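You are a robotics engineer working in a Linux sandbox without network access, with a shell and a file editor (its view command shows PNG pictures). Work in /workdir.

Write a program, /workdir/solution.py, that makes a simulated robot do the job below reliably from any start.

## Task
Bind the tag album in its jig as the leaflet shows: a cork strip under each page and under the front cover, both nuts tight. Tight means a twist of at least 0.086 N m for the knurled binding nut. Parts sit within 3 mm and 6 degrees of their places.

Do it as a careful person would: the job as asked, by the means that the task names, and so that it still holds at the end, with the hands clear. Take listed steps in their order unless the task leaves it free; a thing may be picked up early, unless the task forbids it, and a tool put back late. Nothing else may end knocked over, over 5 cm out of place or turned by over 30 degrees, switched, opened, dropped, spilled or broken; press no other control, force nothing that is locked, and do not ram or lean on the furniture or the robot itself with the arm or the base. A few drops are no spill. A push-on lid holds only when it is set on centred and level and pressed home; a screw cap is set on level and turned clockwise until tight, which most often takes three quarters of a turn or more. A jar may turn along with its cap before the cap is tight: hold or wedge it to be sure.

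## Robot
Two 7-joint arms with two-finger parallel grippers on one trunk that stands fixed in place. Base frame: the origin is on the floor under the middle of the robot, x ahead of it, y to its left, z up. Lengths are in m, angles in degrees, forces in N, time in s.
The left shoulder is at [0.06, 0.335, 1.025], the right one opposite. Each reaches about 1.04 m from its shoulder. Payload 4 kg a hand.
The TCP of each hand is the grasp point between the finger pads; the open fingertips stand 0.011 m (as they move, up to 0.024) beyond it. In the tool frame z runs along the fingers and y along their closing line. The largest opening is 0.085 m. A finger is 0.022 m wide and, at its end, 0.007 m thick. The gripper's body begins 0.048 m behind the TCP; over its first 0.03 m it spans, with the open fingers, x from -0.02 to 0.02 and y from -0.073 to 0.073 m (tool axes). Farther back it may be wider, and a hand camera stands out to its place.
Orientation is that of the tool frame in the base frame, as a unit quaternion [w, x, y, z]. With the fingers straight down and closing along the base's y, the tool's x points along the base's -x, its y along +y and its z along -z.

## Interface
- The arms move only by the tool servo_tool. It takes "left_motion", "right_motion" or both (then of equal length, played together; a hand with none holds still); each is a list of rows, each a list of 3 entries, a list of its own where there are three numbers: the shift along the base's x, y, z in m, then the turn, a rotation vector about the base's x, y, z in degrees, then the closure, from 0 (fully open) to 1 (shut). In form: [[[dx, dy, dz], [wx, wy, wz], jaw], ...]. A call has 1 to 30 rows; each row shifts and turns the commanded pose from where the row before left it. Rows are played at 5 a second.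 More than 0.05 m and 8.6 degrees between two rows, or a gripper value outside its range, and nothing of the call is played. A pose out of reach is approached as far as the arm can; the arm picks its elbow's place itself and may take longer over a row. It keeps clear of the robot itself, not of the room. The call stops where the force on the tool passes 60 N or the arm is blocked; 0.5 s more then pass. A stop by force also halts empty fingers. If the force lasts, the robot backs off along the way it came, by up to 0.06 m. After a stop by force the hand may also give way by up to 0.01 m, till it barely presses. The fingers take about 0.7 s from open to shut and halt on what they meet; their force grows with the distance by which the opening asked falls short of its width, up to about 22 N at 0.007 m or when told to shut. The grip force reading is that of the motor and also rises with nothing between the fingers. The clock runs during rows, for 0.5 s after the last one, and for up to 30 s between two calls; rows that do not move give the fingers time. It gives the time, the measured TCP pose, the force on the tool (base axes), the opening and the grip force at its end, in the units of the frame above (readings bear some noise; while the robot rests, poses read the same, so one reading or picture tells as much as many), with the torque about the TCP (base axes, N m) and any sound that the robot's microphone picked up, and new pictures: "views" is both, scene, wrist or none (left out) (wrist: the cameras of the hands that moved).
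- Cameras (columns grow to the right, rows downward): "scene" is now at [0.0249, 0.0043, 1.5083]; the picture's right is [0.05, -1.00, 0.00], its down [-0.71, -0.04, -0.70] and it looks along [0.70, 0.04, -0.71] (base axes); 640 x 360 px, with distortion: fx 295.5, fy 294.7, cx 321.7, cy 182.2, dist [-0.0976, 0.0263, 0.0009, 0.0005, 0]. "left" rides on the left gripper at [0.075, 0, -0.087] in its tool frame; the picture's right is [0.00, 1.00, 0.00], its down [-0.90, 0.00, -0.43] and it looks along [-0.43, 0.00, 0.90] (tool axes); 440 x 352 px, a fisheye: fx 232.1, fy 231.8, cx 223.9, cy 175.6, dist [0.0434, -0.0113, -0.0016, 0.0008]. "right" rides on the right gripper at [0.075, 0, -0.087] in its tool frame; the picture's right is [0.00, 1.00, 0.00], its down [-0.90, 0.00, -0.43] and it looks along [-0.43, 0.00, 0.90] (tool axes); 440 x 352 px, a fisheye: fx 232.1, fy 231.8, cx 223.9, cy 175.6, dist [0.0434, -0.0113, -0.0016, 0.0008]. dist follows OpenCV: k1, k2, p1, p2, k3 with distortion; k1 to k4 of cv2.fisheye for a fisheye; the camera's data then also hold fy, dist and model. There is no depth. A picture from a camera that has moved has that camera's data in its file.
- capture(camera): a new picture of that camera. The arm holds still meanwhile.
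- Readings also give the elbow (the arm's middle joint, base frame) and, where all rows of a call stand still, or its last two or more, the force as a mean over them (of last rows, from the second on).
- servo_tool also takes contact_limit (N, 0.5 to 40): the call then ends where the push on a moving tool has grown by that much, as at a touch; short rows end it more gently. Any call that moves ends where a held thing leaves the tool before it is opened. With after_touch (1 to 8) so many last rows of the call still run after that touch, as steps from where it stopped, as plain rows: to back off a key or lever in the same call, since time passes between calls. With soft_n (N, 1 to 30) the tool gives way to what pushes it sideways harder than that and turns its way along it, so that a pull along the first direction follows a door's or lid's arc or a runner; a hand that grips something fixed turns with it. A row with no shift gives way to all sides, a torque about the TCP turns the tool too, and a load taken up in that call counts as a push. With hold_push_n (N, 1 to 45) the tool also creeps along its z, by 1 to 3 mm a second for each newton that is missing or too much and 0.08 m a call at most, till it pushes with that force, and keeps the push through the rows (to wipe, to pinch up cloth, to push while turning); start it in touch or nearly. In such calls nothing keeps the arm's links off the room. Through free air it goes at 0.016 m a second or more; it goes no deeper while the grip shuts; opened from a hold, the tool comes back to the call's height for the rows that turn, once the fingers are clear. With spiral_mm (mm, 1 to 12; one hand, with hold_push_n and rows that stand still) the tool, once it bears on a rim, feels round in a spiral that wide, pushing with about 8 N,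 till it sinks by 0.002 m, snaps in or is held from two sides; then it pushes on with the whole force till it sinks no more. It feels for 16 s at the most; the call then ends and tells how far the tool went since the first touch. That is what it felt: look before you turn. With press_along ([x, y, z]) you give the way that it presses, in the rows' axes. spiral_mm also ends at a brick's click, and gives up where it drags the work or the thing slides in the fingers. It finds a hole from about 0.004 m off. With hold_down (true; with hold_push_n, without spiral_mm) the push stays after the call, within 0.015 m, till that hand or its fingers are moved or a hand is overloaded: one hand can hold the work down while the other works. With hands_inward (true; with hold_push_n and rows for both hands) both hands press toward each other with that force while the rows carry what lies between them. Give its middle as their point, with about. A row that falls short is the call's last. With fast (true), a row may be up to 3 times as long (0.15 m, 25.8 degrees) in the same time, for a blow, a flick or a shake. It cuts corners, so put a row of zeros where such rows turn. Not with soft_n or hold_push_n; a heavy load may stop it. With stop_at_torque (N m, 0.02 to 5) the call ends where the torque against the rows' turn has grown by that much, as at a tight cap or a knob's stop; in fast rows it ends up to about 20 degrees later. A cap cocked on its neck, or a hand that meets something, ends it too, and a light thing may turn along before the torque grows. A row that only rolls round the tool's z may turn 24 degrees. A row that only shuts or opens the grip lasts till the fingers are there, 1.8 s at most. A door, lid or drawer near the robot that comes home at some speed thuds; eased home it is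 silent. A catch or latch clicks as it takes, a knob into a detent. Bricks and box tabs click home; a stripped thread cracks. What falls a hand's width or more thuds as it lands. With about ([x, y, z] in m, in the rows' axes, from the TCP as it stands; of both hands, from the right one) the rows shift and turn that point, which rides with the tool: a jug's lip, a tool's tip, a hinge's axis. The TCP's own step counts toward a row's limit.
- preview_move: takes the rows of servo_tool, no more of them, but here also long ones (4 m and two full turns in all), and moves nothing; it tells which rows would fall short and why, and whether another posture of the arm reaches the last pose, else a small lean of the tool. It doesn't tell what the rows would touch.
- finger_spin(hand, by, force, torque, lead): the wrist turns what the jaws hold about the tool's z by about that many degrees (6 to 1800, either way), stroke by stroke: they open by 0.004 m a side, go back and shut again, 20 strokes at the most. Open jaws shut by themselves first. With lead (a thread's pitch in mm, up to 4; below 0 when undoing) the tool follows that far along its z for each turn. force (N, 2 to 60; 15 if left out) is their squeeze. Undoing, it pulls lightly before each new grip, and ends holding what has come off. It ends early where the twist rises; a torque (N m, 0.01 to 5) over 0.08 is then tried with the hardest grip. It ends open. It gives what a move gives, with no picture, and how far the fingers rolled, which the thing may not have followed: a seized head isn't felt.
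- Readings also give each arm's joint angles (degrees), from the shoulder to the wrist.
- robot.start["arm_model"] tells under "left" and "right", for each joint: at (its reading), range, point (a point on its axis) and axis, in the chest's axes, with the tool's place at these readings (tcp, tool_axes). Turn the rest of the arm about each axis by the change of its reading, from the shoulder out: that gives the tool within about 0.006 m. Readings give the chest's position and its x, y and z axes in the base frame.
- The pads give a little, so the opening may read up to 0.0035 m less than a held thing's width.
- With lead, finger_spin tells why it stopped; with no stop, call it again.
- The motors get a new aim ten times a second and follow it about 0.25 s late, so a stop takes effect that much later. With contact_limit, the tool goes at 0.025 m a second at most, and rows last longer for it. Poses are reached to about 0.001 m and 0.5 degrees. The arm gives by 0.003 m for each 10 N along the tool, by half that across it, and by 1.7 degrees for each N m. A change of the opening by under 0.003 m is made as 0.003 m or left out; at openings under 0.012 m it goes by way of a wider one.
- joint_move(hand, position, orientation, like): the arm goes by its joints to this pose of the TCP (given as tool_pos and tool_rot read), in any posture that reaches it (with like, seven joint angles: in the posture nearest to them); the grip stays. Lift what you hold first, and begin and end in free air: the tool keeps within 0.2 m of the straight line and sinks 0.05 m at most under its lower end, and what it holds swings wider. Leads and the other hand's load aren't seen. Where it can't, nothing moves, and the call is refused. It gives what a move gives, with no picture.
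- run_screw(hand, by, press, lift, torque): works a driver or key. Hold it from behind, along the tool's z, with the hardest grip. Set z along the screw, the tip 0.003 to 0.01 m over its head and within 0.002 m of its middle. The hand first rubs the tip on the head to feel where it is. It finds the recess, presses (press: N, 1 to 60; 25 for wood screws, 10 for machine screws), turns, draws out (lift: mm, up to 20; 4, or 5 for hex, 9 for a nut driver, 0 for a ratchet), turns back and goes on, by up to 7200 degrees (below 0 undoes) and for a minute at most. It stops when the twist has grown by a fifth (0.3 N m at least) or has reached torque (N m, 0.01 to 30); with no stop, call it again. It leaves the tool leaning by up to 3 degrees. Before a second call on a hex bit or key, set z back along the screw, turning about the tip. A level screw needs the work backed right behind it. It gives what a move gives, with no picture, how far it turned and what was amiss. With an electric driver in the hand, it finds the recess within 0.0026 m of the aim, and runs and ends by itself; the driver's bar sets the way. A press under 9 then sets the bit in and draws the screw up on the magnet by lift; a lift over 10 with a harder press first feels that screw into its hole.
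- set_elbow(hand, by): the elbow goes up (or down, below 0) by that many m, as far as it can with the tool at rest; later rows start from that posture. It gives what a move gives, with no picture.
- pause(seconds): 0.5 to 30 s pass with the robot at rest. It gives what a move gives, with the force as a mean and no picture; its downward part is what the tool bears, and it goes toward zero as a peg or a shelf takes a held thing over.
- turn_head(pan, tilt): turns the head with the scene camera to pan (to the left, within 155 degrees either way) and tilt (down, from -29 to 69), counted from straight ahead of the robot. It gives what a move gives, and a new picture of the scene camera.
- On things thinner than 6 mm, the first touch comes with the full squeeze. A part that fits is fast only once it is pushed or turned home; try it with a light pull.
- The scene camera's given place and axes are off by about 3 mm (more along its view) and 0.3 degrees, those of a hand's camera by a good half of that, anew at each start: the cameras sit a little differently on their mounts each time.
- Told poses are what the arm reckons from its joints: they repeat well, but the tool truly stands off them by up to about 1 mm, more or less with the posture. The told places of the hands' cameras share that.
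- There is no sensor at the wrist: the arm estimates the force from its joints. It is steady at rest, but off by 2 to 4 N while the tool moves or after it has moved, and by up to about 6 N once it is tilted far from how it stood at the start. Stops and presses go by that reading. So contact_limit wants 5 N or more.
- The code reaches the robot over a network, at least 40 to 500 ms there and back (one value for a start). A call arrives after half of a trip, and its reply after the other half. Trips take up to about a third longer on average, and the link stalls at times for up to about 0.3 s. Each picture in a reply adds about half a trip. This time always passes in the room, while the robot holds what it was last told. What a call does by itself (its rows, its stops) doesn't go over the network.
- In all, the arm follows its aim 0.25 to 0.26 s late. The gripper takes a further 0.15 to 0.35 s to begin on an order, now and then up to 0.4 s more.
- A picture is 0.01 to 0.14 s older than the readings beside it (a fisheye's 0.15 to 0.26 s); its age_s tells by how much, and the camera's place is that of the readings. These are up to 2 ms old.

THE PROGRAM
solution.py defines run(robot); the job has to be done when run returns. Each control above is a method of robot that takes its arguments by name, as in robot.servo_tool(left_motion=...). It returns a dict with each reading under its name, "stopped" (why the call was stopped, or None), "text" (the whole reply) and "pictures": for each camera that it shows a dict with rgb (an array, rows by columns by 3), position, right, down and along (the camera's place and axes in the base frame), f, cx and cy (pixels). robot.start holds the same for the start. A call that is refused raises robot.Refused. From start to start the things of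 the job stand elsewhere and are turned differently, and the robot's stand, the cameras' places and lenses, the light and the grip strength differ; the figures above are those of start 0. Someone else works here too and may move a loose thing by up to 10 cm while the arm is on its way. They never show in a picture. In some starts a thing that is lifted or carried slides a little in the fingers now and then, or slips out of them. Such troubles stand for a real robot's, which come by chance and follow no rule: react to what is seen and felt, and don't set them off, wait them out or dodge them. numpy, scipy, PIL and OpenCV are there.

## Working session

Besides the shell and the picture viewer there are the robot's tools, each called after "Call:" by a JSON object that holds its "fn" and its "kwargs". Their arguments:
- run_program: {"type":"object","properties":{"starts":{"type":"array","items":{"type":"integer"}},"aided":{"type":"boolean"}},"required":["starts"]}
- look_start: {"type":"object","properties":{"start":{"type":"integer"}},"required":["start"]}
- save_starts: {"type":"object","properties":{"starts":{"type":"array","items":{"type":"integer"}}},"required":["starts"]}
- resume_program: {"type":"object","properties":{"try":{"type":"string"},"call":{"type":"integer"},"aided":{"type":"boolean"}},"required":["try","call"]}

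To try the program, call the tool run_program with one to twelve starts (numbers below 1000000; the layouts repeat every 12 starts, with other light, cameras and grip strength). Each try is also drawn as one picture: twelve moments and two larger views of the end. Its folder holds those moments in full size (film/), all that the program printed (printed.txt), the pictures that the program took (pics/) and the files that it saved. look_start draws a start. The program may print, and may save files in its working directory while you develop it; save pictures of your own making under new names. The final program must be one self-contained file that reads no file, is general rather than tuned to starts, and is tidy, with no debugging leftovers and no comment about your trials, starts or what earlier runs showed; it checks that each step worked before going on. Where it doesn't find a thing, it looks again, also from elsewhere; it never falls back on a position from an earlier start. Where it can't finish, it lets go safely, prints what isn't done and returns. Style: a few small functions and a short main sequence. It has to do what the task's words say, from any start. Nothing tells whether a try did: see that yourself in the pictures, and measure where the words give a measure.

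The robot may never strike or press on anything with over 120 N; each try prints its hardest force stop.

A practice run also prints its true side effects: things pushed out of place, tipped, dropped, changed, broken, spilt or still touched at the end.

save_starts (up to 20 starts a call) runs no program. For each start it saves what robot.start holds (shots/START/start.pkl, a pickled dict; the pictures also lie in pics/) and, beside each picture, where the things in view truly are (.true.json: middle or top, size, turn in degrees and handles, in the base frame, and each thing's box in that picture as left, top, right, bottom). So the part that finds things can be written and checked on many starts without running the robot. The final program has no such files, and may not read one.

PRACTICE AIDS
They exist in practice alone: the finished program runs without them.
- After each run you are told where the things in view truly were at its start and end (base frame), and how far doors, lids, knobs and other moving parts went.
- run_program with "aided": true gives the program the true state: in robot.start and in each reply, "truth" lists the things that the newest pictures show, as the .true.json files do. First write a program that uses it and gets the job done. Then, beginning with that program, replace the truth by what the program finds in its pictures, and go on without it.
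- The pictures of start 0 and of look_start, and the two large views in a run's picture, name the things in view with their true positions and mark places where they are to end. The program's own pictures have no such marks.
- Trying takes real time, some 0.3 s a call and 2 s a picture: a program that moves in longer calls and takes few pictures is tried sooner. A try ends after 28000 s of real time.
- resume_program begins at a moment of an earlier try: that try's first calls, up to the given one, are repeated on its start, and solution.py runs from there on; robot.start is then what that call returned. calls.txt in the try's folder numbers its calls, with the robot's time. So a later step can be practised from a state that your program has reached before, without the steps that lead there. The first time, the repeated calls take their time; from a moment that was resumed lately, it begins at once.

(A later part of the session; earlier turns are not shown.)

```bash
cd /workdir && cat src/b_arm.py src/c_bench.py
```

```text
# ---------------------------------------------------------------- the arms

REACH = 0.724            # from the shoulder to the wrist, a little short of the stretched arm
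HAND_LENGTH = 0.3095     # from the wrist to the TCP
USUAL_TOP = 0.8          # where the search for the work top begins


class Trouble(Exception):
    """A step did not work."""


def hand(frame, lean=0.0):
    """The tool pose that points down on a frame and closes along its y, leaning toward its camera."""
    return frame @ np.diag([-1.0, 1.0, -1.0, 1.0]) @ turn(y=lean)


def backed(tool, by):
    return tool @ pose(z=-by)


class Arm:
    """One arm with its gripper and its camera."""

    def __init__(self, robot, name):
        self.robot, self.name, self.reading = robot, name, robot.start
        self.side = 1 if name == 'left' else -1
        self.top, self.jaw = USUAL_TOP, 0.0
        self.camera_offset, self.neutral = np.zeros(3), None
        self.aim = self.tool     # the commanded pose; the measured one scatters round it
        self.load = None         # while it holds a part: its shape, its pose in the tool, and where it lay

    def call(self, control, **arguments):
        """Run a control; gives the reason if it was stopped."""
        try:
            self.reading = getattr(self.robot, control)(**arguments)
        except self.robot.Refused as refusal:
            raise Trouble(f'{control} was refused: {refusal}')
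        return self.reading['stopped']

    @property
    def gap(self):
        return self.reading[f'{self.name}_finger_gap']

    @property
    def tool(self):
        frame = pose(*self.reading[f'{self.name}_tool_pos'])
        frame[:3, :3] = Rotation.from_quat(np.roll(self.reading[f'{self.name}_tool_rot'], -1)).as_matrix()
        return raised(frame, -self.top)

    @property
    def shoulder(self):
        return np.array([0.06, 0.335 * self.side, 1.025 - self.top])

    def correct_top(self, rise):
        self.top += rise
        self.aim = raised(self.aim, -rise)

    def stretch(self, tool):
        return np.linalg.norm(backed(tool, HAND_LENGTH)[:3, 3] - self.shoulder)

    def roll(self, tool):
        """How far the wrist stands from one end of its turn for this pose, 0 to 360 degrees."""
        x, y, _ = backed(tool, HAND_LENGTH)[:3, 3] - self.shoulder
        return self.side * (heading(tool) - np.degrees(np.arctan2(y, x))) % 360

    def reaches(self, tool, slack=0.0):
        return self.stretch(tool) <= REACH + slack and 25 < self.roll(tool) < 335

    def within_reach(self, tool):
        """The pose, drawn level toward the shoulder as far as is needed."""
        way = self.shoulder[:2] - tool[:2, 3]
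        for _ in range(200):
            if self.stretch(tool) <= REACH:
                break
            tool = pose(*way / np.linalg.norm(way) * 2 * MM) @ tool
        return tool

    def leaned(self, tool):
        """The pose, tilted about the TCP toward the shoulder as far as is needed."""
        x, y = self.shoulder[:2] - tool[:2, 3]
        axis = np.array([-y, x, 0]) @ tool[:3, :3] / np.hypot(x, y)
        lean = next((lean for lean in range(25) if self.stretch(tool @ turn(*axis * lean)) <= REACH), 25)
        return self.within_reach(tool @ turn(*axis * lean))

    def rows_to(self, goal, step):
        """Rows along the straight line, turning the way round that the wrist can go."""
        start = self.aim
        roll = 180 - self.reading[f'{self.name}_joint angles'][6]
        roll += wrap(self.roll(start) - roll)
        swing = wrap(heading(goal) - heading(start))
        swing += 360 * round((self.side * (self.roll(goal) - roll) - swing) / 360)
        rest = rotation_vector(np.linalg.inv(pose(yaw=swing) @ start) @ goal)
        shift = goal[:3, 3] - start[:3, 3]
        count = int(max(np.linalg.norm(shift) / step, (abs(swing) + np.linalg.norm(rest)) / 8)) + 1
        frames = [pose(yaw=swing * t) @ start @ turn(*rest * t) for t in np.linspace(0, 1, count + 1)]
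        return [[(shift / count).tolist(), rotation_vector(after @ np.linalg.inv(before)).tolist(), self.jaw]
                for before, after in zip(frames, frames[1:])]

    def play(self, rows, **options):
        for first in range(0, len(rows), 30):
            stopped = self.call('servo_tool', **{f'{self.name}_motion': rows[first:first + 30]}, **options)
            if stopped:
                return stopped
        return None

    def move(self, goal, step=0.04, gap=None):
        if gap is not None:
            self.jaw = float(np.clip(1 - gap / 0.085, 0, 1))
        stopped = self.play(self.rows_to(goal, step))
        miss = np.linalg.norm((self.tool - goal)[:3, 3])
        self.aim = self.tool if stopped or miss > 3 * MM else mix(goal, self.tool, 0.2)
        if stopped or miss > 8 * MM:
            raise Trouble(f'the {self.name} hand did not arrive: {stopped or "it fell short"}')

    def feel(self, goal, step=0.003, force=6):
        """Move gently; tells whether something was met on the way."""
        start, way = self.aim, (goal - self.aim)[:3, 3]
        met = bool(self.play(self.rows_to(goal, step), contact_limit=force))
        self.aim = mix(start, goal, (self.tool - start)[:3, 3] @ way / (way @ way + 1e-9)) if met else goal
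        return met

    def rub(self, tool):
        """Sweep a small star round a pose while sinking from just under it, to bring holes over posts."""
        rows = []
        for corner in range(8):
            angle, radius = np.radians(90 + 154 * corner), 1.5 * MM * (corner < 7)
            goal = tool @ pose(radius * np.cos(angle), radius * np.sin(angle), (0.5 + 0.12 * corner) * MM)
            rows += self.rows_to(goal, step=1.2 * MM)
            self.aim = goal
        if self.play(rows):
            self.aim = self.tool

    def grip(self, gap):
        self.jaw = float(np.clip(1 - gap / 0.085, 0, 1))
        self.play([[[0, 0, 0], [0, 0, 0], self.jaw]])

    def look(self):
        self.call('pause', seconds=0.5)
        picture = self.robot.capture(camera=self.name)['pictures'][self.name]
        if self.neutral is None:
            self.neutral = commonest_tint(picture['rgb'])
        origin = picture['position'] - np.array([0, 0, self.top]) + self.tool[:3, :3] @ self.camera_offset
        return View(picture, origin, self.tool, self.gap, self.neutral)

    def touch(self, spot):
        """The height at which the shut fingertips meet what lies at about this spot."""
        tool = raised(hand(spot), fingertip(0))
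        self.move(raised(tool, 0.02), gap=0)
        self.move(raised(tool, 0.01))
        heights = []
        while len(heights) < 2 or abs(heights[-1] - heights[-2]) > 0.7 * MM:
            if len(heights) > 5 or not self.feel(raised(tool, -0.012), step=1.2 * MM):
                raise Trouble('the fingertips found no firm surface')
            heights.append(self.tool[2, 3] - fingertip(0))
            self.move(raised(self.aim, 4 * MM))
        return heights[-1] + 0.7 * MM

    def unfold(self):
        """Go to the posture from which the whole bench is worked: elbow up, wrist free to turn."""
        tool = hand(pose(0.45, 0.33 * self.side, 1.03, 90 * self.side))
        orientation = np.roll(Rotation.from_matrix(tool[:3, :3]).as_quat(), 1)
        self.call('joint_move', hand=self.name, position=tool[:3, 3].tolist(),
                  orientation=orientation.tolist(), like=[-10, 15, -10, 90, 3, 75, 85])
        self.aim = self.tool

    def lift(self, by, step=0.04):
        self.move(self.within_reach(raised(self.aim, by)), step)

    def rise(self, height=0.095):
        """Bring the fingertips above the posts."""
        if self.aim[2, 3] < height - 5 * MM:
            self.lift(height - self.aim[2, 3])

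    def stand_aside(self):
        """Make room for the other arm."""
        tool = hand(pose(0.56, 0.3 * self.side, 0.13, 200 * self.side))
        if apart(self.tool, tool) > 0.02:
            self.rise()
            self.move(tool)


# ---------------------------------------------------------------- the bench

JIG_LENGTH, JIG_WIDTH, JIG_HEIGHT = 0.16, 0.072, 0.017
JIG_YAW = -90            # the eyelets point to the robot's left
POST_SHOULDER, POST_TIP = 0.0425, 0.052
CARRY = POST_TIP + 0.016     # the height of a carried part
VIEW = POST_TIP + 0.03       # the height of the TCP for a close look at the pile
REST_HEIGHT = 0.010
LAYERS = (BACK, STRIP, GREEN, STRIP, PINK, STRIP, FRONT)
CELL = 2 * MM
GRID = plan((0.68, 0.02), (0.24, 0.5), 0, CELL)


def footprint(frame, length, width):
    local = np.abs(place(np.linalg.inv(level(frame, 0)), GRID))
    return (local[..., 0] <= length / 2) & (local[..., 1] <= width / 2)


def room_in(free):
    """For each cell its distance from the nearest taken one; below zero inside taken ground."""
    inner, outer = (cv2.distanceTransform(mask.astype(np.uint8), cv2.DIST_L2, 5) for mask in (free, ~free))
    return (inner - outer) * CELL


def room_at(room, points):
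    cells = np.round((np.asarray(points)[..., :2] - GRID[0, 0, :2]) / CELL).astype(int)
    return room[np.clip(cells[..., 1], 0, room.shape[0] - 1), np.clip(cells[..., 0], 0, room.shape[1] - 1)]


def between(start, end, count=6):
    return [mix(start, end, share) for share in np.linspace(0, 1, count)]


class Bench:
    """What is known of the work top: the jig, the pile in it, the loose parts, the free ground."""

    def __init__(self, robot):
        self.left, self.right = self.arms = Arm(robot, 'left'), Arm(robot, 'right')
        self.pile = [(BACK, JIG_HEIGHT)]
        self.jig = self.home = self.spot = self.free = None
        self.loose = []
        self.threaded = False     # whether the next layer may have been left somewhere on the posts

    def use(self, arm):
        """Give the bench to one arm."""
        (self.right if arm is self.left else self.left).stand_aside()
        arm.rise()
        return arm

    @property
    def pile_top(self):
        shape, z = self.pile[-1]
        return z + shape.height

    @property
    def top_page(self):
        return [layer for layer in self.pile if layer[0] is not STRIP][-1]

    def seat(self, shape, z, jig=None):
        """Where a page or a strip lies on the posts at this height."""
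        x, y = np.mean(POSTS, axis=0) * MM if shape is STRIP else (0, 0)
        return (self.jig if jig is None else jig) @ pose(x, y, z)

    def post(self, index, z, jig=None):
        return (self.jig if jig is None else jig) @ pose(*np.multiply(POSTS[index], MM), z)

    def overview(self, arm, y, back=0.13):
        x = 0.72 if self.home is None else self.home[0, 3]
        arm.move(hand(pose(x - back, y, 0.2, 180), lean=15), gap=0.085)
        return arm.look()

    def find_jig(self):
        """Find the back cover, and from its size the height of the work top."""
        for arm, y, back in ((self.left, 0.04, 0.13), (self.right, -0.1, 0.2), (self.left, 0.25, 0.08)):
            view = self.overview(self.use(arm), y, back)
            for rise in sorted(np.arange(-0.12, 0.1, 0.015), key=abs):
                for cover in locate(view, BACK, view.origin[:2], (0.2, 0.25), JIG_HEIGHT + rise):
                    for each in self.arms:
                        each.correct_top(cover[2, 3] - JIG_HEIGHT)
                    self.jig = self.home = level(cover, 0)
                    return
        raise Trouble('the jig with the back cover was not found')

    def survey(self, shift=0.0):
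        """Look over the whole top for the jig, the loose parts and the free ground."""
        views = []
        for arm in self.arms:
            self.use(arm)
            views += [self.overview(arm, arm.side * (y + shift), 0.13 + shift) for y in (0.05, 0.27)]
        page, z = self.top_page
        for view in views[::2]:
            for frame in locate(view, page, view.origin[:2], (0.18, 0.25), z):
                self.jig = level(frame, 0) if apart(frame, self.jig) > 0.008 else self.jig
        self.loose = []
        for shape in self.missing():
            for view in views:
                for frame in locate(view, shape, view.origin[:2], (0.18, 0.19), 0 if shape is NUT else 7 * MM):
                    if not self.on_jig(view.at_height(frame, self.pile_top)):
                        self.remember(view, shape, view.at_height(frame, 0) if shape is NUT else frame)
                for frame in locate(view, shape, self.jig[:2, 3], (0.06, 0.1), self.pile_top):
                    if self.astray(shape, view.at_height(frame, self.pile_top)):
                        self.remember(view, shape, view.at_height(frame, self.pile_top) if shape is NUT else frame)
        self.map_ground(views)

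    def missing(self):
        """The shapes of the parts that are still to come, the larger first."""
        return [shape for shape in (FRONT, GREEN, PINK, STRIP) if shape in LAYERS[len(self.pile):]] + [NUT]

    def on_jig(self, frame):
        x, y, _ = np.abs(place(np.linalg.inv(self.jig), frame[:3, 3]))
        return x < JIG_LENGTH / 2 and y < JIG_WIDTH / 2

    def astray(self, shape, frame):
        """Whether a part lies on the jig, but not on its posts."""
        if shape is NUT:
            away = min(apart(frame, self.post(index, 0)) for index in (0, 1))
            return self.on_jig(frame) and len(self.pile) == len(LAYERS) and away > 0.01
        seat = self.seat(shape, 0)
        askew = abs(wrap(heading(frame) - heading(seat), shape.period)) > 6
        return self.on_jig(frame) and (askew or apart(frame, seat) > 0.005)

    def remember(self, view, shape, frame):
        """List a loose part, unless it is a button on the green page, a piece of the cover or a print on the leaflet."""
        ring = place(frame, np.c_[circle(0, 0, 14), np.zeros(56)] * MM)
        ahead, aside = frame[:2, 3] - self.home[:2, 3]
        if (shape is NUT and view.tinted(GREEN, ring) > 0.2) or (ahead > 0.06 and abs(aside) < 0.3):
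            return
        for other, known in self.loose:
            if (other is shape or (other, shape) == (FRONT, STRIP)) and overlap(other, known, frame):
                return
        self.loose.append((shape, frame))

    def forget(self, frame):
        self.loose = [(shape, known) for shape, known in self.loose if apart(frame, known) > 0.012]

    def map_ground(self, views):
        distances = [np.where(view.sees(GRID), np.linalg.norm(GRID - view.origin, axis=-1), 9) for view in views]
        bare = np.choose(np.argmin(distances, axis=0), [view.bare(GRID) for view in views])
        bare &= np.min(distances, axis=0) < 9
        disc = cv2.getStructuringElement(cv2.MORPH_ELLIPSE, (11, 11))
        patches = cv2.connectedComponents(cv2.erode(bare.astype(np.uint8), disc))[1]
        beside_jig = patches[footprint(self.jig, JIG_LENGTH + 0.1, JIG_WIDTH + 0.05) & (patches > 0)]
        self.free = cv2.dilate(np.isin(patches, beside_jig).astype(np.uint8), disc) > 0
        for shape, frame in self.loose:
            self.free |= footprint(frame, 0.05, 0.05) if shape is NUT else False
        self.free |= footprint(self.jig, JIG_LENGTH + 0.035, JIG_WIDTH + 0.03)

    def ground(self, but=None):
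        """The free ground, less the jig and the loose parts with the room that fingers need beside them."""
        free = self.free & ~footprint(self.jig, JIG_LENGTH, JIG_WIDTH)
        for shape, frame in self.loose:
            if but is None or apart(frame, but) > 0.012:
                free &= ~footprint(frame, shape.length, shape.width)
                free &= ~footprint(frame, 0.022, shape.width + (0 if shape is NUT else 0.03))
        return free

    def track(self):
        """The ground that the jig and the fingers on it pass over between its places."""
        stations = between(self.jig, self.spot) + between(self.spot, self.home)
        return np.any([footprint(frame, JIG_LENGTH + 0.01, JIG_WIDTH + 0.04) for frame in stations], axis=0)

    def free_spot(self, arm_list, near, radius, avoid=np.False_):
        """The place nearest to a pose that has this much room round it and is in reach of these arms."""
        room = room_in(self.ground(but=near) & ~avoid)
        cost = np.linalg.norm(GRID[..., :2] - near[:2, 3], axis=-1) + 20 * np.maximum(0, radius - room)
        for arm in arm_list:
            stretch = np.linalg.norm(GRID + [0, 0, HAND_LENGTH + 0.06] - arm.shoulder, axis=-1)
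            cost[stretch > REACH] = np.inf
        best = np.unravel_index(cost.argmin(), cost.shape)
        if room[best] < 0.55 * radius:
            raise Trouble('there is no free ground in reach')
        return pose(*GRID[best], heading(near))

    def choose_spot(self):
        """A place for the jig near its home where both hands can stand upright over the posts."""
        room = room_in(self.free)
        rim = edge_points(np.array(box(-JIG_LENGTH, -JIG_WIDTH, JIG_LENGTH, JIG_WIDTH)) / 2 / MM, 0)[::4, :3]

        def cost(spot):
            work = ((self.left, self.seat(FRONT, VIEW, spot)), (self.left, self.post(0, VIEW, spot)),
                    (self.right, self.seat(STRIP, VIEW, spot)), (self.right, self.post(1, VIEW, spot)))
            stretch = max(arm.stretch(hand(frame)) for arm, frame in work)
            tight = min(room_at(room, place(frame, rim)).min() for frame in between(self.jig, spot, 4)[1:])
            return (apart(spot, self.home) + 2 * max(0, stretch - REACH + 0.02)
                    + 50 * max(0, stretch - REACH + 0.005) + 10 * max(0, 0.005 - tight))

        spots = plan(self.home[:2, 3] - [0.07, 0], (0.08, 0.06), 0, 4 * MM).reshape(-1, 3)
        self.spot = min((pose(*point, JIG_YAW) for point in spots), key=cost)
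```

```bash
cd /workdir && cat src/d_job.py
```

```text
# ---------------------------------------------------------------- loose parts

def opening(shape):
    return shape.width + 0.014


def grip_pose(shape, frame, yaw, lean):
    """The tool pose that takes a part across its width, with the fingertips just off the ground."""
    depth = {STRIP: 0.5 * MM, NUT: 3 * MM}.get(shape, -2 * MM)
    depth = max(depth, MM - frame[2, 3]) + 0.011 * abs(np.sin(np.radians(lean)))
    return backed(hand(frame @ pose(z=depth, yaw=yaw), lean), fingertip(shape.width))


def choose_grip(bench, arm, shape, frame):
    """The turn and lean for taking a part: upright if it is in reach, with room for fingers and camera."""
    room = room_in(bench.ground(but=frame))
    fingers = [(x, y * (opening(shape) / 2 + 0.005), 0) for x in (-0.008, 0.008) for y in (-1, 1)]

    def cost(grip):
        tool = grip_pose(shape, frame, *grip)
        if not arm.reaches(raised(tool, 0.012), slack=0.006):
            return np.inf
        crowding = max(0, 0.012 - room_at(room, place(tool, fingers)).min()) if shape is NUT else 0
        at_leaflet = max(0, place(tool, [0.075, 0, -0.087])[0] - bench.home[0, 3] - 0.07)
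        return abs(grip[1]) + 500 * crowding + 30 * at_leaflet + abs(arm.roll(tool) - 180) / 300

    grips = [(yaw, lean) for yaw in range(0, 360, 15 if shape is NUT else 180) for lean in range(-36, 37, 3)]
    best = min(grips, key=cost)
    return best if cost(best) < np.inf else None


def close_in(bench, arm, shape, frame):
    """Bring the open hand over a loose part and follow it by eye; gives its pose and the tool's for the grip."""
    for _ in range(4):
        grip = choose_grip(bench, arm, shape, frame)
        if grip is None:
            break
        tool = grip_pose(shape, frame, *grip)
        arm.move(arm.within_reach(raised(tool, max(0.03, VIEW + 0.006 - tool[2, 3]))), gap=opening(shape))
        view = arm.look()
        found = locate(view, shape, frame[:2, 3], (0.02, 0.02), frame[2, 3])
        if not found:
            break
        seen = min(found, key=lambda other: apart(other, frame))
        seen = seen @ pose(yaw=shape.period * round((heading(frame) - heading(seen)) / shape.period))
        z = min((0, REST_HEIGHT, bench.pile_top), key=lambda height: abs(height - seen[2, 3]))
        if tilt(seen) < 3 and abs(z - seen[2, 3]) < (6 if shape is NUT else 2.5) * MM:
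            seen = view.at_height(seen, z)
        if apart(seen, frame) < 0.008 and abs(wrap(heading(seen) - heading(frame))) < 8:
            return seen, grip_pose(shape, seen, *grip)
        frame = seen
    raise Trouble(f'the {shape.name} is not where it was')


def clasp(arm, shape, frame, tool):
    """Lower the open hand onto a part and shut it."""
    met = arm.feel(raised(tool, 0.018), step=0.005, force=8) or arm.feel(tool, step=0.004, force=8)
    if met and arm.tool[2, 3] > tool[2, 3] + 2 * MM:
        raise Trouble(f'the fingers met something beside the {shape.name}')
    arm.grip(shape.width - 0.008)
    if abs(arm.gap - shape.width) > 3.5 * MM:
        raise Trouble(f'the fingers missed the {shape.name}')
    arm.load = shape, np.linalg.inv(tool) @ raised(frame, tool[2, 3] - arm.tool[2, 3]), frame


def pick(bench, arm, shape, frame):
    """Take a loose part and lift it clear of the posts."""
    origin, tool = close_in(bench, bench.use(arm), shape, frame)
    clasp(arm, shape, origin, tool)
    bench.forget(frame)
    arm.move(raised(tool, 0.012), step=0.01)
    arm.lift(CARRY - origin[2, 3] - 0.012, step=0.02)


def release(arm):
    """Open the fingers a little and draw them straight up."""
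    arm.load = None
    arm.grip(arm.gap + 0.012)
    arm.lift(0.02)


def set_down(arm, spot):
    tool = spot @ np.linalg.inv(arm.load[1])
    arm.move(arm.within_reach(raised(tool, CARRY - spot[2, 3])))
    arm.move(raised(tool, 0.012), step=0.02)
    arm.feel(raised(tool, 0.3 * MM))
    release(arm)


def shift_part(bench, shape, frame, user):
    """Move a loose part off the jig's track, to where the arm that needs it can take it upright."""
    grips = {arm: choose_grip(bench, arm, shape, frame) for arm in (user, *bench.arms)}
    able = [arm for arm, grip in grips.items() if grip is not None]
    if not able:
        raise Trouble(f'the {shape.name} is out of reach')
    arm = min(able, key=lambda arm: abs(grips[arm][1]))
    spot = bench.free_spot([arm, user], level(frame, 0), shape.length / 2 + 0.02, bench.track())
    pick(bench, arm, shape, frame)
    set_down(arm, pose(*spot[:3, 3], heading(arm.load[2])))
    bench.loose.append((shape, spot))
    return spot


def fetch(bench, arm, shape):
    """Take a loose part of this shape: one that has strayed onto the jig, else the nearest."""
    frames = [frame for other, frame in bench.loose if other is shape]
    if not frames:
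        raise Trouble(f'no loose {shape.name} was found')
    frame = min(frames, key=lambda frame: np.linalg.norm(frame[:3, 3] - arm.shoulder) - bench.on_jig(frame))
    grip = choose_grip(bench, arm, shape, frame)
    if grip is None or abs(grip[1]) > (0 if shape is NUT else 6):
        frame = shift_part(bench, shape, frame, arm)
    pick(bench, arm, shape, frame)


# ---------------------------------------------------------------- the jig

SEATED = (3, 3, 3, 0.2, 0.2, 3)


def inward(arm, frame, lean=0.0):
    """The tool pose over a place on the jig with the camera turned toward the jig's other end."""
    return hand(frame @ pose(yaw=90 + 90 * arm.side), lean)


def see_pile(arm, tool):
    """Look down from a tool pose, at the height for a close look."""
    arm.move(arm.leaned(raised(tool, VIEW - tool[2, 3])), gap=0.085)
    return arm.look()


def on_posts(bench, view, shape, z):
    """The pose of a page or strip if it lies on the posts at about this height, else None."""
    seat = bench.seat(shape, z)
    guesses = [seat, *sightings(view, shape, seat[:2, 3], (0.015, 0.015), z)]
    frame = best_fit(view, shape, [guess for near in guesses for guess in around(near)], SEATED)
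    if frame is None or tilt(frame) > 2:
        return None
    return frame @ pose(yaw=180 * round((heading(seat) - heading(frame)) / 180) if shape is STRIP else 0)


def follow_jig(bench, view):
    """Take the place of the posts from the parts that lie uppermost on them."""
    page = on_posts(bench, view, *bench.top_page)
    if page is None:
        raise Trouble('the jig is not where it was')
    bench.jig = level(page, 0)
    strip = on_posts(bench, view, *bench.pile[-1]) if bench.pile[-1][0] is STRIP else None
    if strip is not None:
        bench.jig = mix(bench.jig, level(strip @ np.linalg.inv(bench.seat(STRIP, 0, np.eye(4))), 0), 0.5)


def jig_grip(arm, jig):
    """The tool pose that takes the jig by the sides of its end, slanting in from the arm's side."""
    return backed(inward(arm, jig @ pose(x=-0.06 * arm.side, z=0.011), lean=37), fingertip(JIG_WIDTH))


def slide_jig(bench, goal):
    """Slide the jig over the top to a pose."""
    for _ in range(4):
        arm = min(bench.arms, key=lambda arm: max(arm.stretch(jig_grip(arm, end)) for end in (bench.jig, goal))
                  + 0.02 * (arm is bench.right))
        follow_jig(bench, see_pile(bench.use(arm), inward(arm, bench.jig)))
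        if apart(bench.jig, goal) < 5 * MM and abs(wrap(heading(bench.jig) - heading(goal))) < 3:
            return
        grip = jig_grip(arm, bench.jig)
        arm.move(arm.within_reach(raised(backed(grip, 0.06), 0.04)), gap=0.085)
        arm.move(backed(grip, 0.035), step=0.02)
        if arm.feel(grip, step=0.005, force=8) and apart(arm.tool, grip) > 3 * MM:
            raise Trouble('the fingers met something beside the jig')
        arm.grip(0)
        if abs(arm.gap - JIG_WIDTH) > 4 * MM:
            raise Trouble('the fingers missed the jig')
        arm.move(jig_grip(arm, goal), step=0.008)
        arm.grip(0.085)
        arm.move(backed(arm.aim, 0.06), step=0.02)
        bench.jig = goal
    raise Trouble('the jig did not come to its place')


def clear_track(bench):
    """Move the loose parts out of the jig's way."""
    room = room_in(~bench.track())
    nuts = sorted((frame for shape, frame in bench.loose if shape is NUT), key=lambda frame: -frame[1, 3])
    for shape, frame in list(bench.loose):
        if room_at(room, place(frame, shape.edges[shape.rim, :3])).min() < 2 * MM:
            on_right = shape is STRIP or (shape is NUT and frame is nuts[-1])
            shift_part(bench, shape, frame, bench.arms[on_right])


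def draw_jig_near(bench):
    """Draw the jig to where both hands can stand upright over its posts."""
    if bench.spot is None:
        bench.choose_spot()
    clear_track(bench)
    slide_jig(bench, bench.spot)


def put_jig_back(bench):
    slide_jig(bench, bench.home)


def feel_top(bench, arm):
    """Feel how high the work top stands for this arm."""
    spot = bench.free_spot([arm], pose(*bench.jig[:2, 3] + [-0.06, 0.11 * arm.side], 0, 180), 0.028)
    bench.use(arm).move(arm.within_reach(hand(raised(spot, 0.09))), gap=0)
    arm.correct_top(arm.touch(spot))


def tune_camera(bench, arm):
    """Find where the camera truly sits on the hand, from the back cover as seen from two sides."""
    covers, tools = [], []
    for yaw in (0, 180) if arm is bench.left else (180, 0):
        view = see_pile(bench.use(arm), inward(arm, bench.jig @ pose(yaw=yaw)))
        covers.append(on_posts(bench, view, BACK, JIG_HEIGHT))
        tools.append(view.tool)
        if covers[-1] is None:
            raise Trouble('the back cover is not where it was')
    system = np.vstack([np.c_[tool[:3, :3], -np.eye(3)[:, :2]] for tool in tools])
    misses = np.concatenate([[0, 0, JIG_HEIGHT] - cover[:3, 3] for cover in covers])
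    solution = np.linalg.lstsq(system, misses, rcond=None)[0]
    arm.camera_offset = arm.camera_offset + solution[:3]
    bench.jig = pose(*solution[3:], 0, heading(mix(*covers, 0.5)))


# ---------------------------------------------------------------- pages and strips

HELD = (3, 1, 3, 1, 3, 0.3)
TRIES_AT_GATE = 5


def see_held(arm):
    """Measure anew how the held part sits in the fingers; gives its pose."""
    shape, held, origin = arm.load
    view = arm.look()
    frame = best_fit(view, shape, around(view.tool @ held), HELD)
    if frame is None:
        guesses = [view.tool @ held @ pose(x * MM, 0, z * MM) @ turn(y=pitch)
                   for x in range(-12, 13, 4) for z in (0, -4) for pitch in (0, -6, 6)]
        frame = best_fit(view, shape, guesses, HELD)
    if frame is None:
        raise Trouble(f'the {shape.name} is not seen in the fingers')
    arm.load = shape, np.linalg.inv(view.tool) @ frame, origin
    return frame


def thread_on(bench, arm):
    """Lead the held part down the posts, past their tips and their shoulders, and let go."""
    shape = arm.load[0]
    seat = bench.seat(shape, bench.pile_top)
    holes = place(np.linalg.inv(seat), [bench.post(index, bench.pile_top)[:3, 3] for index in (0, 1)])
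    if shape is STRIP and arm.roll(seat @ np.linalg.inv(arm.load[1])) > 180:
        seat = seat @ pose(yaw=180)

    def tool_at(z):
        return level(seat, z) @ np.linalg.inv(arm.load[1])

    arm.move(arm.within_reach(tool_at(CARRY)))
    see_held(arm)
    bench.threaded = True
    arm.move(tool_at(POST_TIP + 3 * MM), step=0.01)
    for gate in (POST_TIP, POST_SHOULDER):
        for _ in range(TRIES_AT_GATE):
            arm.feel(tool_at(max(gate - 3.5 * MM, bench.pile_top - 0.7 * MM)), step=1.5 * MM, force=5)
            z = place(see_held(arm), holes)[:, 2].max()
            if z < max(gate - 2 * MM, bench.pile_top + 0.9 * MM):
                break
            arm.rub(tool_at(z))
        if z > max(gate - 2 * MM, bench.pile_top + 2.5 * MM):
            raise Trouble(f'the {shape.name} does not go down the posts')
    if z > bench.pile_top + MM:
        arm.feel(tool_at(bench.pile_top))
    release(arm)


def coax_down(bench, arm, shape):
    """Work a part that hangs on the posts down with the shut fingertips."""
    def fingers_at(z):
        return hand(bench.seat(STRIP, z + shape.height + fingertip(0)))

    arm.move(fingers_at(POST_TIP + 8 * MM), gap=0)
    for _ in range(TRIES_AT_GATE):
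        arm.feel(fingers_at(bench.pile_top - 0.5 * MM), step=1.5 * MM, force=5)
        z = arm.tool[2, 3] - fingertip(0) - shape.height
        if z < bench.pile_top + MM:
            break
        arm.rub(fingers_at(z))
    arm.lift(0.02)


def add_layer(bench, shape):
    """Put the next page or strip on the posts, and see that it lies down flat."""
    arm = bench.right if shape is STRIP else bench.left
    for _ in range(4):
        view = see_pile(bench.use(arm), hand(bench.seat(shape, 0)))
        frame = on_posts(bench, view, shape, bench.pile_top)
        if frame is not None and abs(frame[2, 3] - bench.pile_top) < 2.2 * MM and not bench.astray(shape, frame):
            bench.pile.append((shape, bench.pile_top))
            bench.threaded = False
            return
        if bench.threaded:
            bench.threaded = False
            coax_down(bench, arm, shape)
            continue
        if not any(other is shape and bench.on_jig(known) for other, known in bench.loose):
            follow_jig(bench, view)
        if apart(bench.jig, bench.spot) > 0.01 or abs(wrap(heading(bench.jig) - JIG_YAW)) > 8:
            draw_jig_near(bench)
            continue
        fetch(bench, arm, shape)
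        thread_on(bench, arm)
    raise Trouble(f'the {shape.name} does not lie on the pile')


# ---------------------------------------------------------------- nuts

TORQUE = 0.16            # N m, well over the 0.086 that count as tight
PITCH = 0.8              # mm


def start_nut(bench, arm, index):
    """Set a nut level on the tip of a post, and keep hold of it."""
    fetch(bench, arm, NUT)
    held = arm.load[1]
    arm.move(arm.within_reach(inward(arm, bench.post(index, CARRY + held[2, 3]))))
    view = arm.look()
    nut = best_fit(view, NUT, around(view.tool @ held), (3, 1, 0.2, 0.1, 0.1, 1))
    if nut is None or np.hypot(*place(np.linalg.inv(view.tool), nut[:3, 3])[:2]) > 1.5 * MM:
        raise Trouble('the nut has shifted in the fingers')
    follow_jig(bench, view)
    tip = inward(arm, bench.post(index, POST_TIP + held[2, 3]))
    arm.move(raised(tip, 4 * MM), step=0.01)
    arm.feel(raised(tip, -0.007), step=MM, force=5)
    arm.load = None


def spin(arm, by):
    """Turn the nut between the fingers; tells whether it came tight."""
    stopped = arm.call('finger_spin', hand=arm.name, by=by, force=15, torque=TORQUE, lead=PITCH)
    arm.aim, arm.jaw = arm.tool, 1 - arm.gap / 0.085
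    if stopped and 'torque' not in stopped:
        raise Trouble(f'the nut did not turn: {stopped}')
    return bool(stopped)


def fasten(bench, index):
    """Screw a nut down its post until it is tight, and feel that it sits on the cover."""
    arm = bench.use(bench.arms[index])
    view = see_pile(arm, inward(arm, bench.post(index, 0)))
    follow_jig(bench, view)
    post = bench.post(index, bench.pile_top)
    height = bench.pile_top + 4 * MM + fingertip(NUT.width)
    if best_fit(view, NUT, [raised(post, z * MM) for z in (0, 3, 6)], (1, 1, 3, 0.1, 0.1, 1)) is None:
        start_nut(bench, arm, index)
        spin(arm, 720)
        arm.move(hand(level(arm.tool, height)))
    else:
        arm.move(inward(arm, level(post, height + 0.02)), gap=opening(NUT))
        arm.move(inward(arm, level(post, height)), step=0.01)
    if not (spin(arm, 1800) or spin(arm, 720)) or not spin(arm, 180):
        raise Trouble('the nut does not come tight')
    release(arm)
    if abs(arm.touch(level(arm.aim, bench.pile_top + NUT.height)) - bench.pile_top - NUT.height) > 2 * MM:
        raise Trouble('the nut does not sit on the cover')


# ---------------------------------------------------------------- the job

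def let_go(bench):
    """Set down what a hand still carries, and lift the hands off the work."""
    for arm in bench.arms:
        if arm.load is not None and abs(arm.gap - arm.load[0].width) < 4 * MM:
            shape, held, origin = arm.load
            if (arm.tool @ held)[2, 3] > POST_TIP - 2 * MM:
                with suppress(Trouble):
                    arm.lift(max(0, CARRY - (arm.tool @ held)[2, 3]), step=0.005)
                    set_down(arm, origin)
        if arm.load is not None or arm.aim[2, 3] < VIEW - 5 * MM:
            with suppress(Trouble):
                release(arm)
                arm.rise()


def attempt(bench, step, *arguments, tries=4):
    """Do a step, and tell whether it worked. After trouble, clear the hands, look afresh and begin it again."""
    for count in range(tries):
        try:
            if count and bench.jig is not None:
                bench.survey(shift=0.04 * ((count - 1) % 2))
            step(bench, *arguments)
            return True
        except Trouble as trouble:
            print(f'Trouble: {trouble}.')
            let_go(bench)
    return False


def look_around(bench):
    for arm in bench.arms[::-1]:
        arm.unfold()
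    bench.find_jig()
    bench.survey()


def run(robot):
    bench = Bench(robot)
    steps = [('finding the parts', look_around)]
    for arm in bench.arms[::-1]:
        steps += [(f'feeling the top with the {arm.name} hand', feel_top, arm),
                  (f'tuning the {arm.name} camera', tune_camera, arm)]
    steps += [('drawing the jig near', draw_jig_near)]
    steps += [(f'tuning the {arm.name} camera', tune_camera, arm) for arm in bench.arms]
    steps += [(f'adding a {shape.name}', add_layer, shape) for shape in LAYERS[1:]]
    steps += [(f'tightening the {bench.arms[index].name} nut', fasten, index) for index in (0, 1, 0)]
    while steps and attempt(bench, *steps[0][1:]):
        steps.pop(0)
    undone = [step[0] for step in steps]
    if bench.spot is not None and not attempt(bench, put_jig_back):
        undone.append('putting the jig back')
    for arm in bench.arms:
        with suppress(Trouble):
            arm.stand_aside()
    print('Not done: ' + '; '.join(undone) + '.' if undone else 'The album is bound and both nuts are tight.')
```

```bash
cd /workdir && cat dev/build.sh dev/hooks.py dev/lg.py dev/thr.py dev/ed.py
```

```text
#!/bin/bash
# build.sh [STOP_AT] [RESUME_RUN CALL]
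cd /workdir
if [ "$1" = final ]; then cat src/[a-z]_*.py > solution.py; exit; fi
cat src/[a-z]_*.py > solution.py
echo "STOP_AT='$1'" >> solution.py
if [ -n "$2" ]; then echo "RESUME=('$2',$3)" >> solution.py; else echo "RESUME=None" >> solution.py; fi
cat dev/wrap.py >> solution.py
python3 -c "import solution"
_hook(Bench, 'survey', lambda r, b, **k: 'jig ' + F_(b.jig) + ' ' + ' '.join(s.name[:3] + '[%d %d %d y%d]' % (*(f[:3, 3] / MM), heading(f)) for s, f in b.loose))
_hook(Bench, 'choose_spot', lambda r, b: F_(b.spot))
_hook(Arm, 'touch', lambda r, a, s: '%s %.2f at %s' % (a.name, r / MM, F_(s)))
_hook(Arm, 'feel', lambda r, a, g, **k: '%s %s off %s F %s' % (a.name, r, F_(a.tool, g), a.reading[a.name + '_ft_force']))
_hook(_G, 'tune_camera', lambda r, b, a: '%s top %.4f offset %s jig %s %s' % (a.name, a.top, np.round(a.camera_offset / MM, 2), F_(b.jig), _true(BACK, b.jig)))
_hook(_G, 'close_in', lambda r, b, a, s, f: '%s %s %s tool %s' % (s.name, F_(r[0]), _true(s, r[0]), F_(r[1])))
_hook(_G, 'clasp', lambda r, a, s, f, t: 'gap %.4f' % a.gap)
_hook(_G, 'on_posts', lambda r, b, v, s, z: '%s q%.2f %s %s' % (s.name, _share[0], F_(r), _true(s, r)))
_hook(_G, 'see_held', lambda r, a: 'q%.2f %s hand %s %s' % (_share[0], F_(r), F_(a.load[1] @ np.diag([-1., 1, -1, 1]) @ pose(yaw=180 * (a.load[1][1, 1] < 0)), np.eye(4)), _true(a.load[0], r)))
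_hook(Arm, 'rub', lambda r, a, t: 'off %s F %s' % (F_(a.tool, t), a.reading[a.name + '_ft_force']))
_hook(_G, 'coax_down', lambda r, b, a, s: '')
_hook(_G, 'let_go', lambda r, b: '')
_hook(_G, 'set_down', lambda r, a, s: F_(s))
_hook(_G, 'start_nut', lambda r, b, a, i: 'q%.2f tool %s post %s' % (_share[0], F_(a.tool), F_(b.post(i, 0))))
_hook(_G, 'spin', lambda r, a, by: '%s %s tool %s' % (by, r, F_(a.tool)))
_hook(_G, 'attempt', lambda r, b, s, *a: 'STEP %s %s %s' % (s.__name__, [getattr(x, 'name', x) for x in a], r))
_T0 = Trouble.__init__
def _T1(s, *a): _T0(s, *a); T_('#%d %.0fs TROUBLE' % (len(_rec.log) - 1, _rec.clock), *a)
Trouble.__init__ = _T1
import sys, pickle
sys.path.insert(0, '/workdir')
import solution as S
from solution import *
def load(run): return pickle.load(open('/workdir/runs/%s/log.pkl' % run, 'rb'))
def first_neutral(log, name):
    for n, k, r in log:
        if n == 'capture' and k['camera'] == name:
            return commonest_tint(S._unpack(r)['pictures'][name]['rgb'])
def view_at(log, i, top, offset=(0, 0, 0)):
    name = log[i][1]['camera']
    pic = S._unpack(log[i][2])['pictures'][name]
    r = log[i - 1][2]
    f = pose(*r[name + '_tool_pos']); f[:3, :3] = Rotation.from_quat(np.roll(r[name + '_tool_rot'], -1)).as_matrix()
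    tool = raised(f, -top)
    origin = pic['position'] - np.array([0, 0, top]) + tool[:3, :3] @ (np.array(offset) * MM)
    return View(pic, origin, tool, r[name + '_finger_gap'], first_neutral(log, name))
def overlay(view, items, zoom=3, crop=None):
    im = cv2.resize(view.picture['rgb'], None, fx=zoom, fy=zoom, interpolation=cv2.INTER_CUBIC)
    for shape, frame, col in items:
        if frame is None: continue
        p, n = silhouette(view, shape, frame); w = place(frame, p)
        for (u, v), s in zip(view.project(w), view.sees(w)):
            if s: cv2.circle(im, (int(round((u + .5) * zoom - .5)), int(round((v + .5) * zoom - .5))), 1, col, -1)
    if crop: im = im[crop[1] * zoom:crop[3] * zoom, crop[0] * zoom:crop[2] * zoom]
    return im
def save(name, im): cv2.imwrite(name, im[..., ::-1])
F_ = S.F_
import sys, re
for run in sys.argv[1:]:
    print('==', run)
    seq = []
    for l in open('/workdir/runs/%s/trace.txt' % run):
        m = re.search(r'see_held q(\S+) \[\S+ \S+ (\S+) y\S+ t(\S+)\] hand \[(\S+) (\S+) (\S+) \| (\S+) (\S+)', l)
        if m: seq.append('%s' % m.group(2) + ('(q%s)' % m.group(1) if float(m.group(1)) < .8 else '') + ('(t%s)' % m.group(3) if float(m.group(3)) > 1.5 else ''))
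        if re.search('feel (left|right) True', l) and seq: seq.append('!')
        if 's rub off' in l: seq.append('~')
        if 'coax_down' in l: seq.append('COAX')
        if 'left the tool' in l and 'TROUBLE' not in l: seq.append('DROP')
        if 'STEP add_layer' in l: print(l.split('add_layer')[1].strip(), ' '.join(seq)); seq = []
def edit(path, *pairs):
    s = open(path).read()
    for old, new in pairs:
        if isinstance(old, tuple):
            i = s.index(old[0]); j = s.index(old[1], i) if old[1] else len(s)
            s = s[:i] + new + s[j:]
        else:
            assert s.count(old) == 1, (path, old, s.count(old))
            s = s.replace(old, new)
    open(path, 'w').write(s)
```

```bash
cd /workdir && cat dev/wrap.py && python3 dev/thr.py 013_start17 012_start12 012_start13 012_start14 012_start15; grep -n "TROUBLE\|STEP" runs/013_start17/trace.txt | cut -c1-200
```

```text
# ================= development wrapper (not part of the final program)
import pickle, traceback, sys, os
_out = None
def T_(*a):
    print(*a, file=_out, flush=True)
def F_(f, ref=None):
    if f is None: return 'None'
    if ref is not None:
        d = np.linalg.inv(ref) @ f
        return '[%.2f %.2f %.2f | %.2f %.2f %.2f]' % (*(d[:3, 3] / MM), *rotation_vector(d))
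    return '[%.1f %.1f %.1f y%.2f t%.2f]' % (*(f[:3, 3] / MM), heading(f), tilt(f))
def _pack(r):
    r = dict(r)
    if r.get('pictures'):
        r['pictures'] = {c: {**p, 'rgb': cv2.imencode('.png', p['rgb'])[1].tobytes()} for c, p in r['pictures'].items()}
    return r
def _unpack(r):
    r = dict(r)
    if r.get('pictures'):
        r['pictures'] = {c: {**p, 'rgb': cv2.imdecode(np.frombuffer(p['rgb'], np.uint8), 1)} for c, p in r['pictures'].items()}
    return r
class Rec_:
    def __init__(s, robot, past=None):
        s.robot, s.past = robot, list(past or [])
        s.Refused = robot.Refused if robot else KeyError
        s.log = [s.past.pop(0)] if past else [('start', {}, _pack(robot.start))]
        s.start = _unpack(s.log[0][2]); s.clock = 0; s.truth = None
    def __getattr__(s, name):
        def f(**kw):
            if s.past:
                e = s.past.pop(0); assert e[0] == name, (len(s.log), e[0], name); r = _unpack(e[2])
            elif s.robot is None:
                raise SystemExit('replay ended')
            else:
                r = getattr(s.robot, name)(**kw); e = (name, kw, _pack(r))
            s.log.append(e); s.clock = r.get('clock', s.clock)
            if name == 'capture': s.truth = r.get('truth')
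            extra = [l for l in r.get('text', '').split('\n') if any(w in l for w in ('sound', 'heard', 'reach', 'rolled', 'stopped')) and 'changed by as much as was asked' not in l]
            if extra: T_('   #%d %s:' % (len(s.log) - 1, name), ' / '.join(l[:110] for l in extra))
            return r
        return f
_rec = None
def _hook(owner, name, show):
    old = owner[name] if isinstance(owner, dict) else getattr(owner, name)
    def new(*a, **k):
        r = old(*a, **k)
        T_('#%d %.0fs %s' % (len(_rec.log) - 1, _rec.clock, name), show(r, *a, **k))
        return r
    if isinstance(owner, dict): owner[name] = new
    else: setattr(owner, name, new)
def _true(shape, f):
    key = {'back cover': 'back', 'green page': 'green', 'pink page': 'pink', 'front cover': 'front', 'cork strip': 'cork', 'nut': 'nut'}[shape.name]
    ts = [t for t in (_rec.truth or []) if key in t['name'] and 'yaw' in t]
    if not ts or f is None: return ''
    t = min(ts, key=lambda t: np.linalg.norm(np.array(t['centre']) - f[:3, 3] - [0, 0, .8]))
    return 'true %d %d %d y%d t%d' % (*np.round(np.array([*t['centre'][:2], t['foot_top_z'][0] - .8]) / MM), t['yaw'], t['tilt'])
_G = globals(); _share = [0]; _fit = fit
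def fit(*a, **k):
    r = _fit(*a, **k); _share[0] = max(_share[0], r[1]); return r
_bf = best_fit
def best_fit(*a, **k):
    _share[0] = 0; return _bf(*a, **k)
exec(open('/workdir/dev/hooks.py').read())
_run = run
def run(robot, past=None):
    global _rec, _out
    _out = open('trace.txt', 'w') if robot else sys.stdout
    if robot and RESUME: past = pickle.load(open('/workdir/' + RESUME[0] + '/log.pkl', 'rb'))[:RESUME[1] + 1]
    _rec = Rec_(robot, past)
    try:
        _run(_rec)
    except Stop_:
        print('stopped for development')
    except Exception:
        traceback.print_exc(file=_out); print('EXCEPTION', traceback.format_exc()[-300:])
    finally:
        if robot: pickle.dump(_rec.log, open('log.pkl', 'wb'))
class Stop_(BaseException): pass
if STOP_AT:
    def _stop(*a, **k): raise Stop_()
    _G[STOP_AT] = _stop
== 013_start17
['cork strip'] True 65.6 48.3 38.5
['green page'] True 66.4 51.3 ~ 49.6 42.4 ~ 42.6 ~ 42.8 ~ 42.6 ~ 42.4 ~
['cork strip'] True 67.4 49.2 38.9
['pink page'] True 67.3 48.1 39.6
['cork strip'] True 66.6 48.7 ! 41.0 ~ 41.0 ~ 41.8 ~ 42.3 ~ 42.0 ~
['front cover'] True 67.1 48.3 41.9 ~ 41.0
== 012_start12
['cork strip'] True 66.3 48.6 38.4
['green page'] True 68.6 48.1 ! 43.5 37.9
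['cork strip'] True 67.2 48.5 38.8(q0.77)
['pink page'] True 68.0 47.7 DROP ! 34.0
['cork strip'] True 66.6 47.9 38.4
['front cover'] True 68.1 48.0 41.8 ! 42.1 41.9 41.7 41.9 41.9
== 012_start13
['cork strip'] True 65.2 47.8 41.3 39.4(q0.77)
['green page'] True 67.1 47.8 ! 42.4 42.6 ! 42.7 ! 43.0 ! 42.7 38.5
['cork strip'] True 68.6 48.1 41.4 ! 42.1 ! 41.9 ! 41.8 42.6 ! 43.4 ! 43.5 38.7 !
['pink page'] True 68.0 48.5 38.6
['cork strip'] True 65.1 48.2 41.1(q0.77) 40.8 41.6(q0.77) 37.4
['front cover'] True 67.7 48.1 42.5 41.0
== 012_start14
['cork strip'] True 66.0 48.2 41.6 ! 41.7 41.7 41.7 41.7 38.6
['green page'] True 67.2 48.1 ! 42.3 ! 42.0 38.2
['cork strip'] True 67.4 49.0 ! 41.7 41.7 41.8 ! 42.3 ! 42.0 38.5
['pink page'] True 66.5 47.5 ! 42.5 ! 42.6 ! 42.6 38.5
['cork strip'] True 66.5 48.1 42.1 ! 42.3 ! 43.1 ! 43.2 ! 42.8 ! 42.1 ! 42.5 ! 41.9 ! 42.1 44.4(t2.26) 44.1 37.4(q0.79)
['front cover'] True 67.7 48.3 42.4 42.4 42.5 41.2
== 012_start15
2:#19 40s attempt STEP look_around [] True
6:#26 66s attempt STEP feel_top ['right'] True
10:#34 81s attempt STEP new ['right'] True
14:#43 101s attempt STEP feel_top ['left'] True
18:#51 117s attempt STEP new ['left'] True
29:#82 176s attempt STEP draw_jig_near [] True
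33:#90 190s attempt STEP new ['left'] True
37:#99 209s attempt STEP new ['right'] True
51:#129 256s attempt STEP add_layer ['cork strip'] True
80:#174 357s TROUBLE the green page does not go down the posts
84:#194 400s attempt STEP add_layer ['green page'] True
98:#225 453s attempt STEP add_layer ['cork strip'] True
113:#256 508s attempt STEP add_layer ['pink page'] True
138:#297 594s TROUBLE the cork strip does not go down the posts
142:#317 635s attempt STEP add_layer ['cork strip'] True
159:#351 700s attempt STEP add_layer ['front cover'] True
165:#367 731s TROUBLE the nut has shifted in the fingers
171:#397 786s TROUBLE the nut is not where it was
193:#441 1057s attempt STEP fasten [0] True
199:#458 1089s TROUBLE the nut has shifted in the fingers
209:#496 1155s TROUBLE the nut has shifted in the fingers
219:#534 1222s TROUBLE the nut has shifted in the fingers
229:#572 1288s TROUBLE the nut has shifted in the fingers
233:#581 1303s attempt STEP fasten [1] False
237:#596 1334s attempt STEP put_jig_back [] True
```

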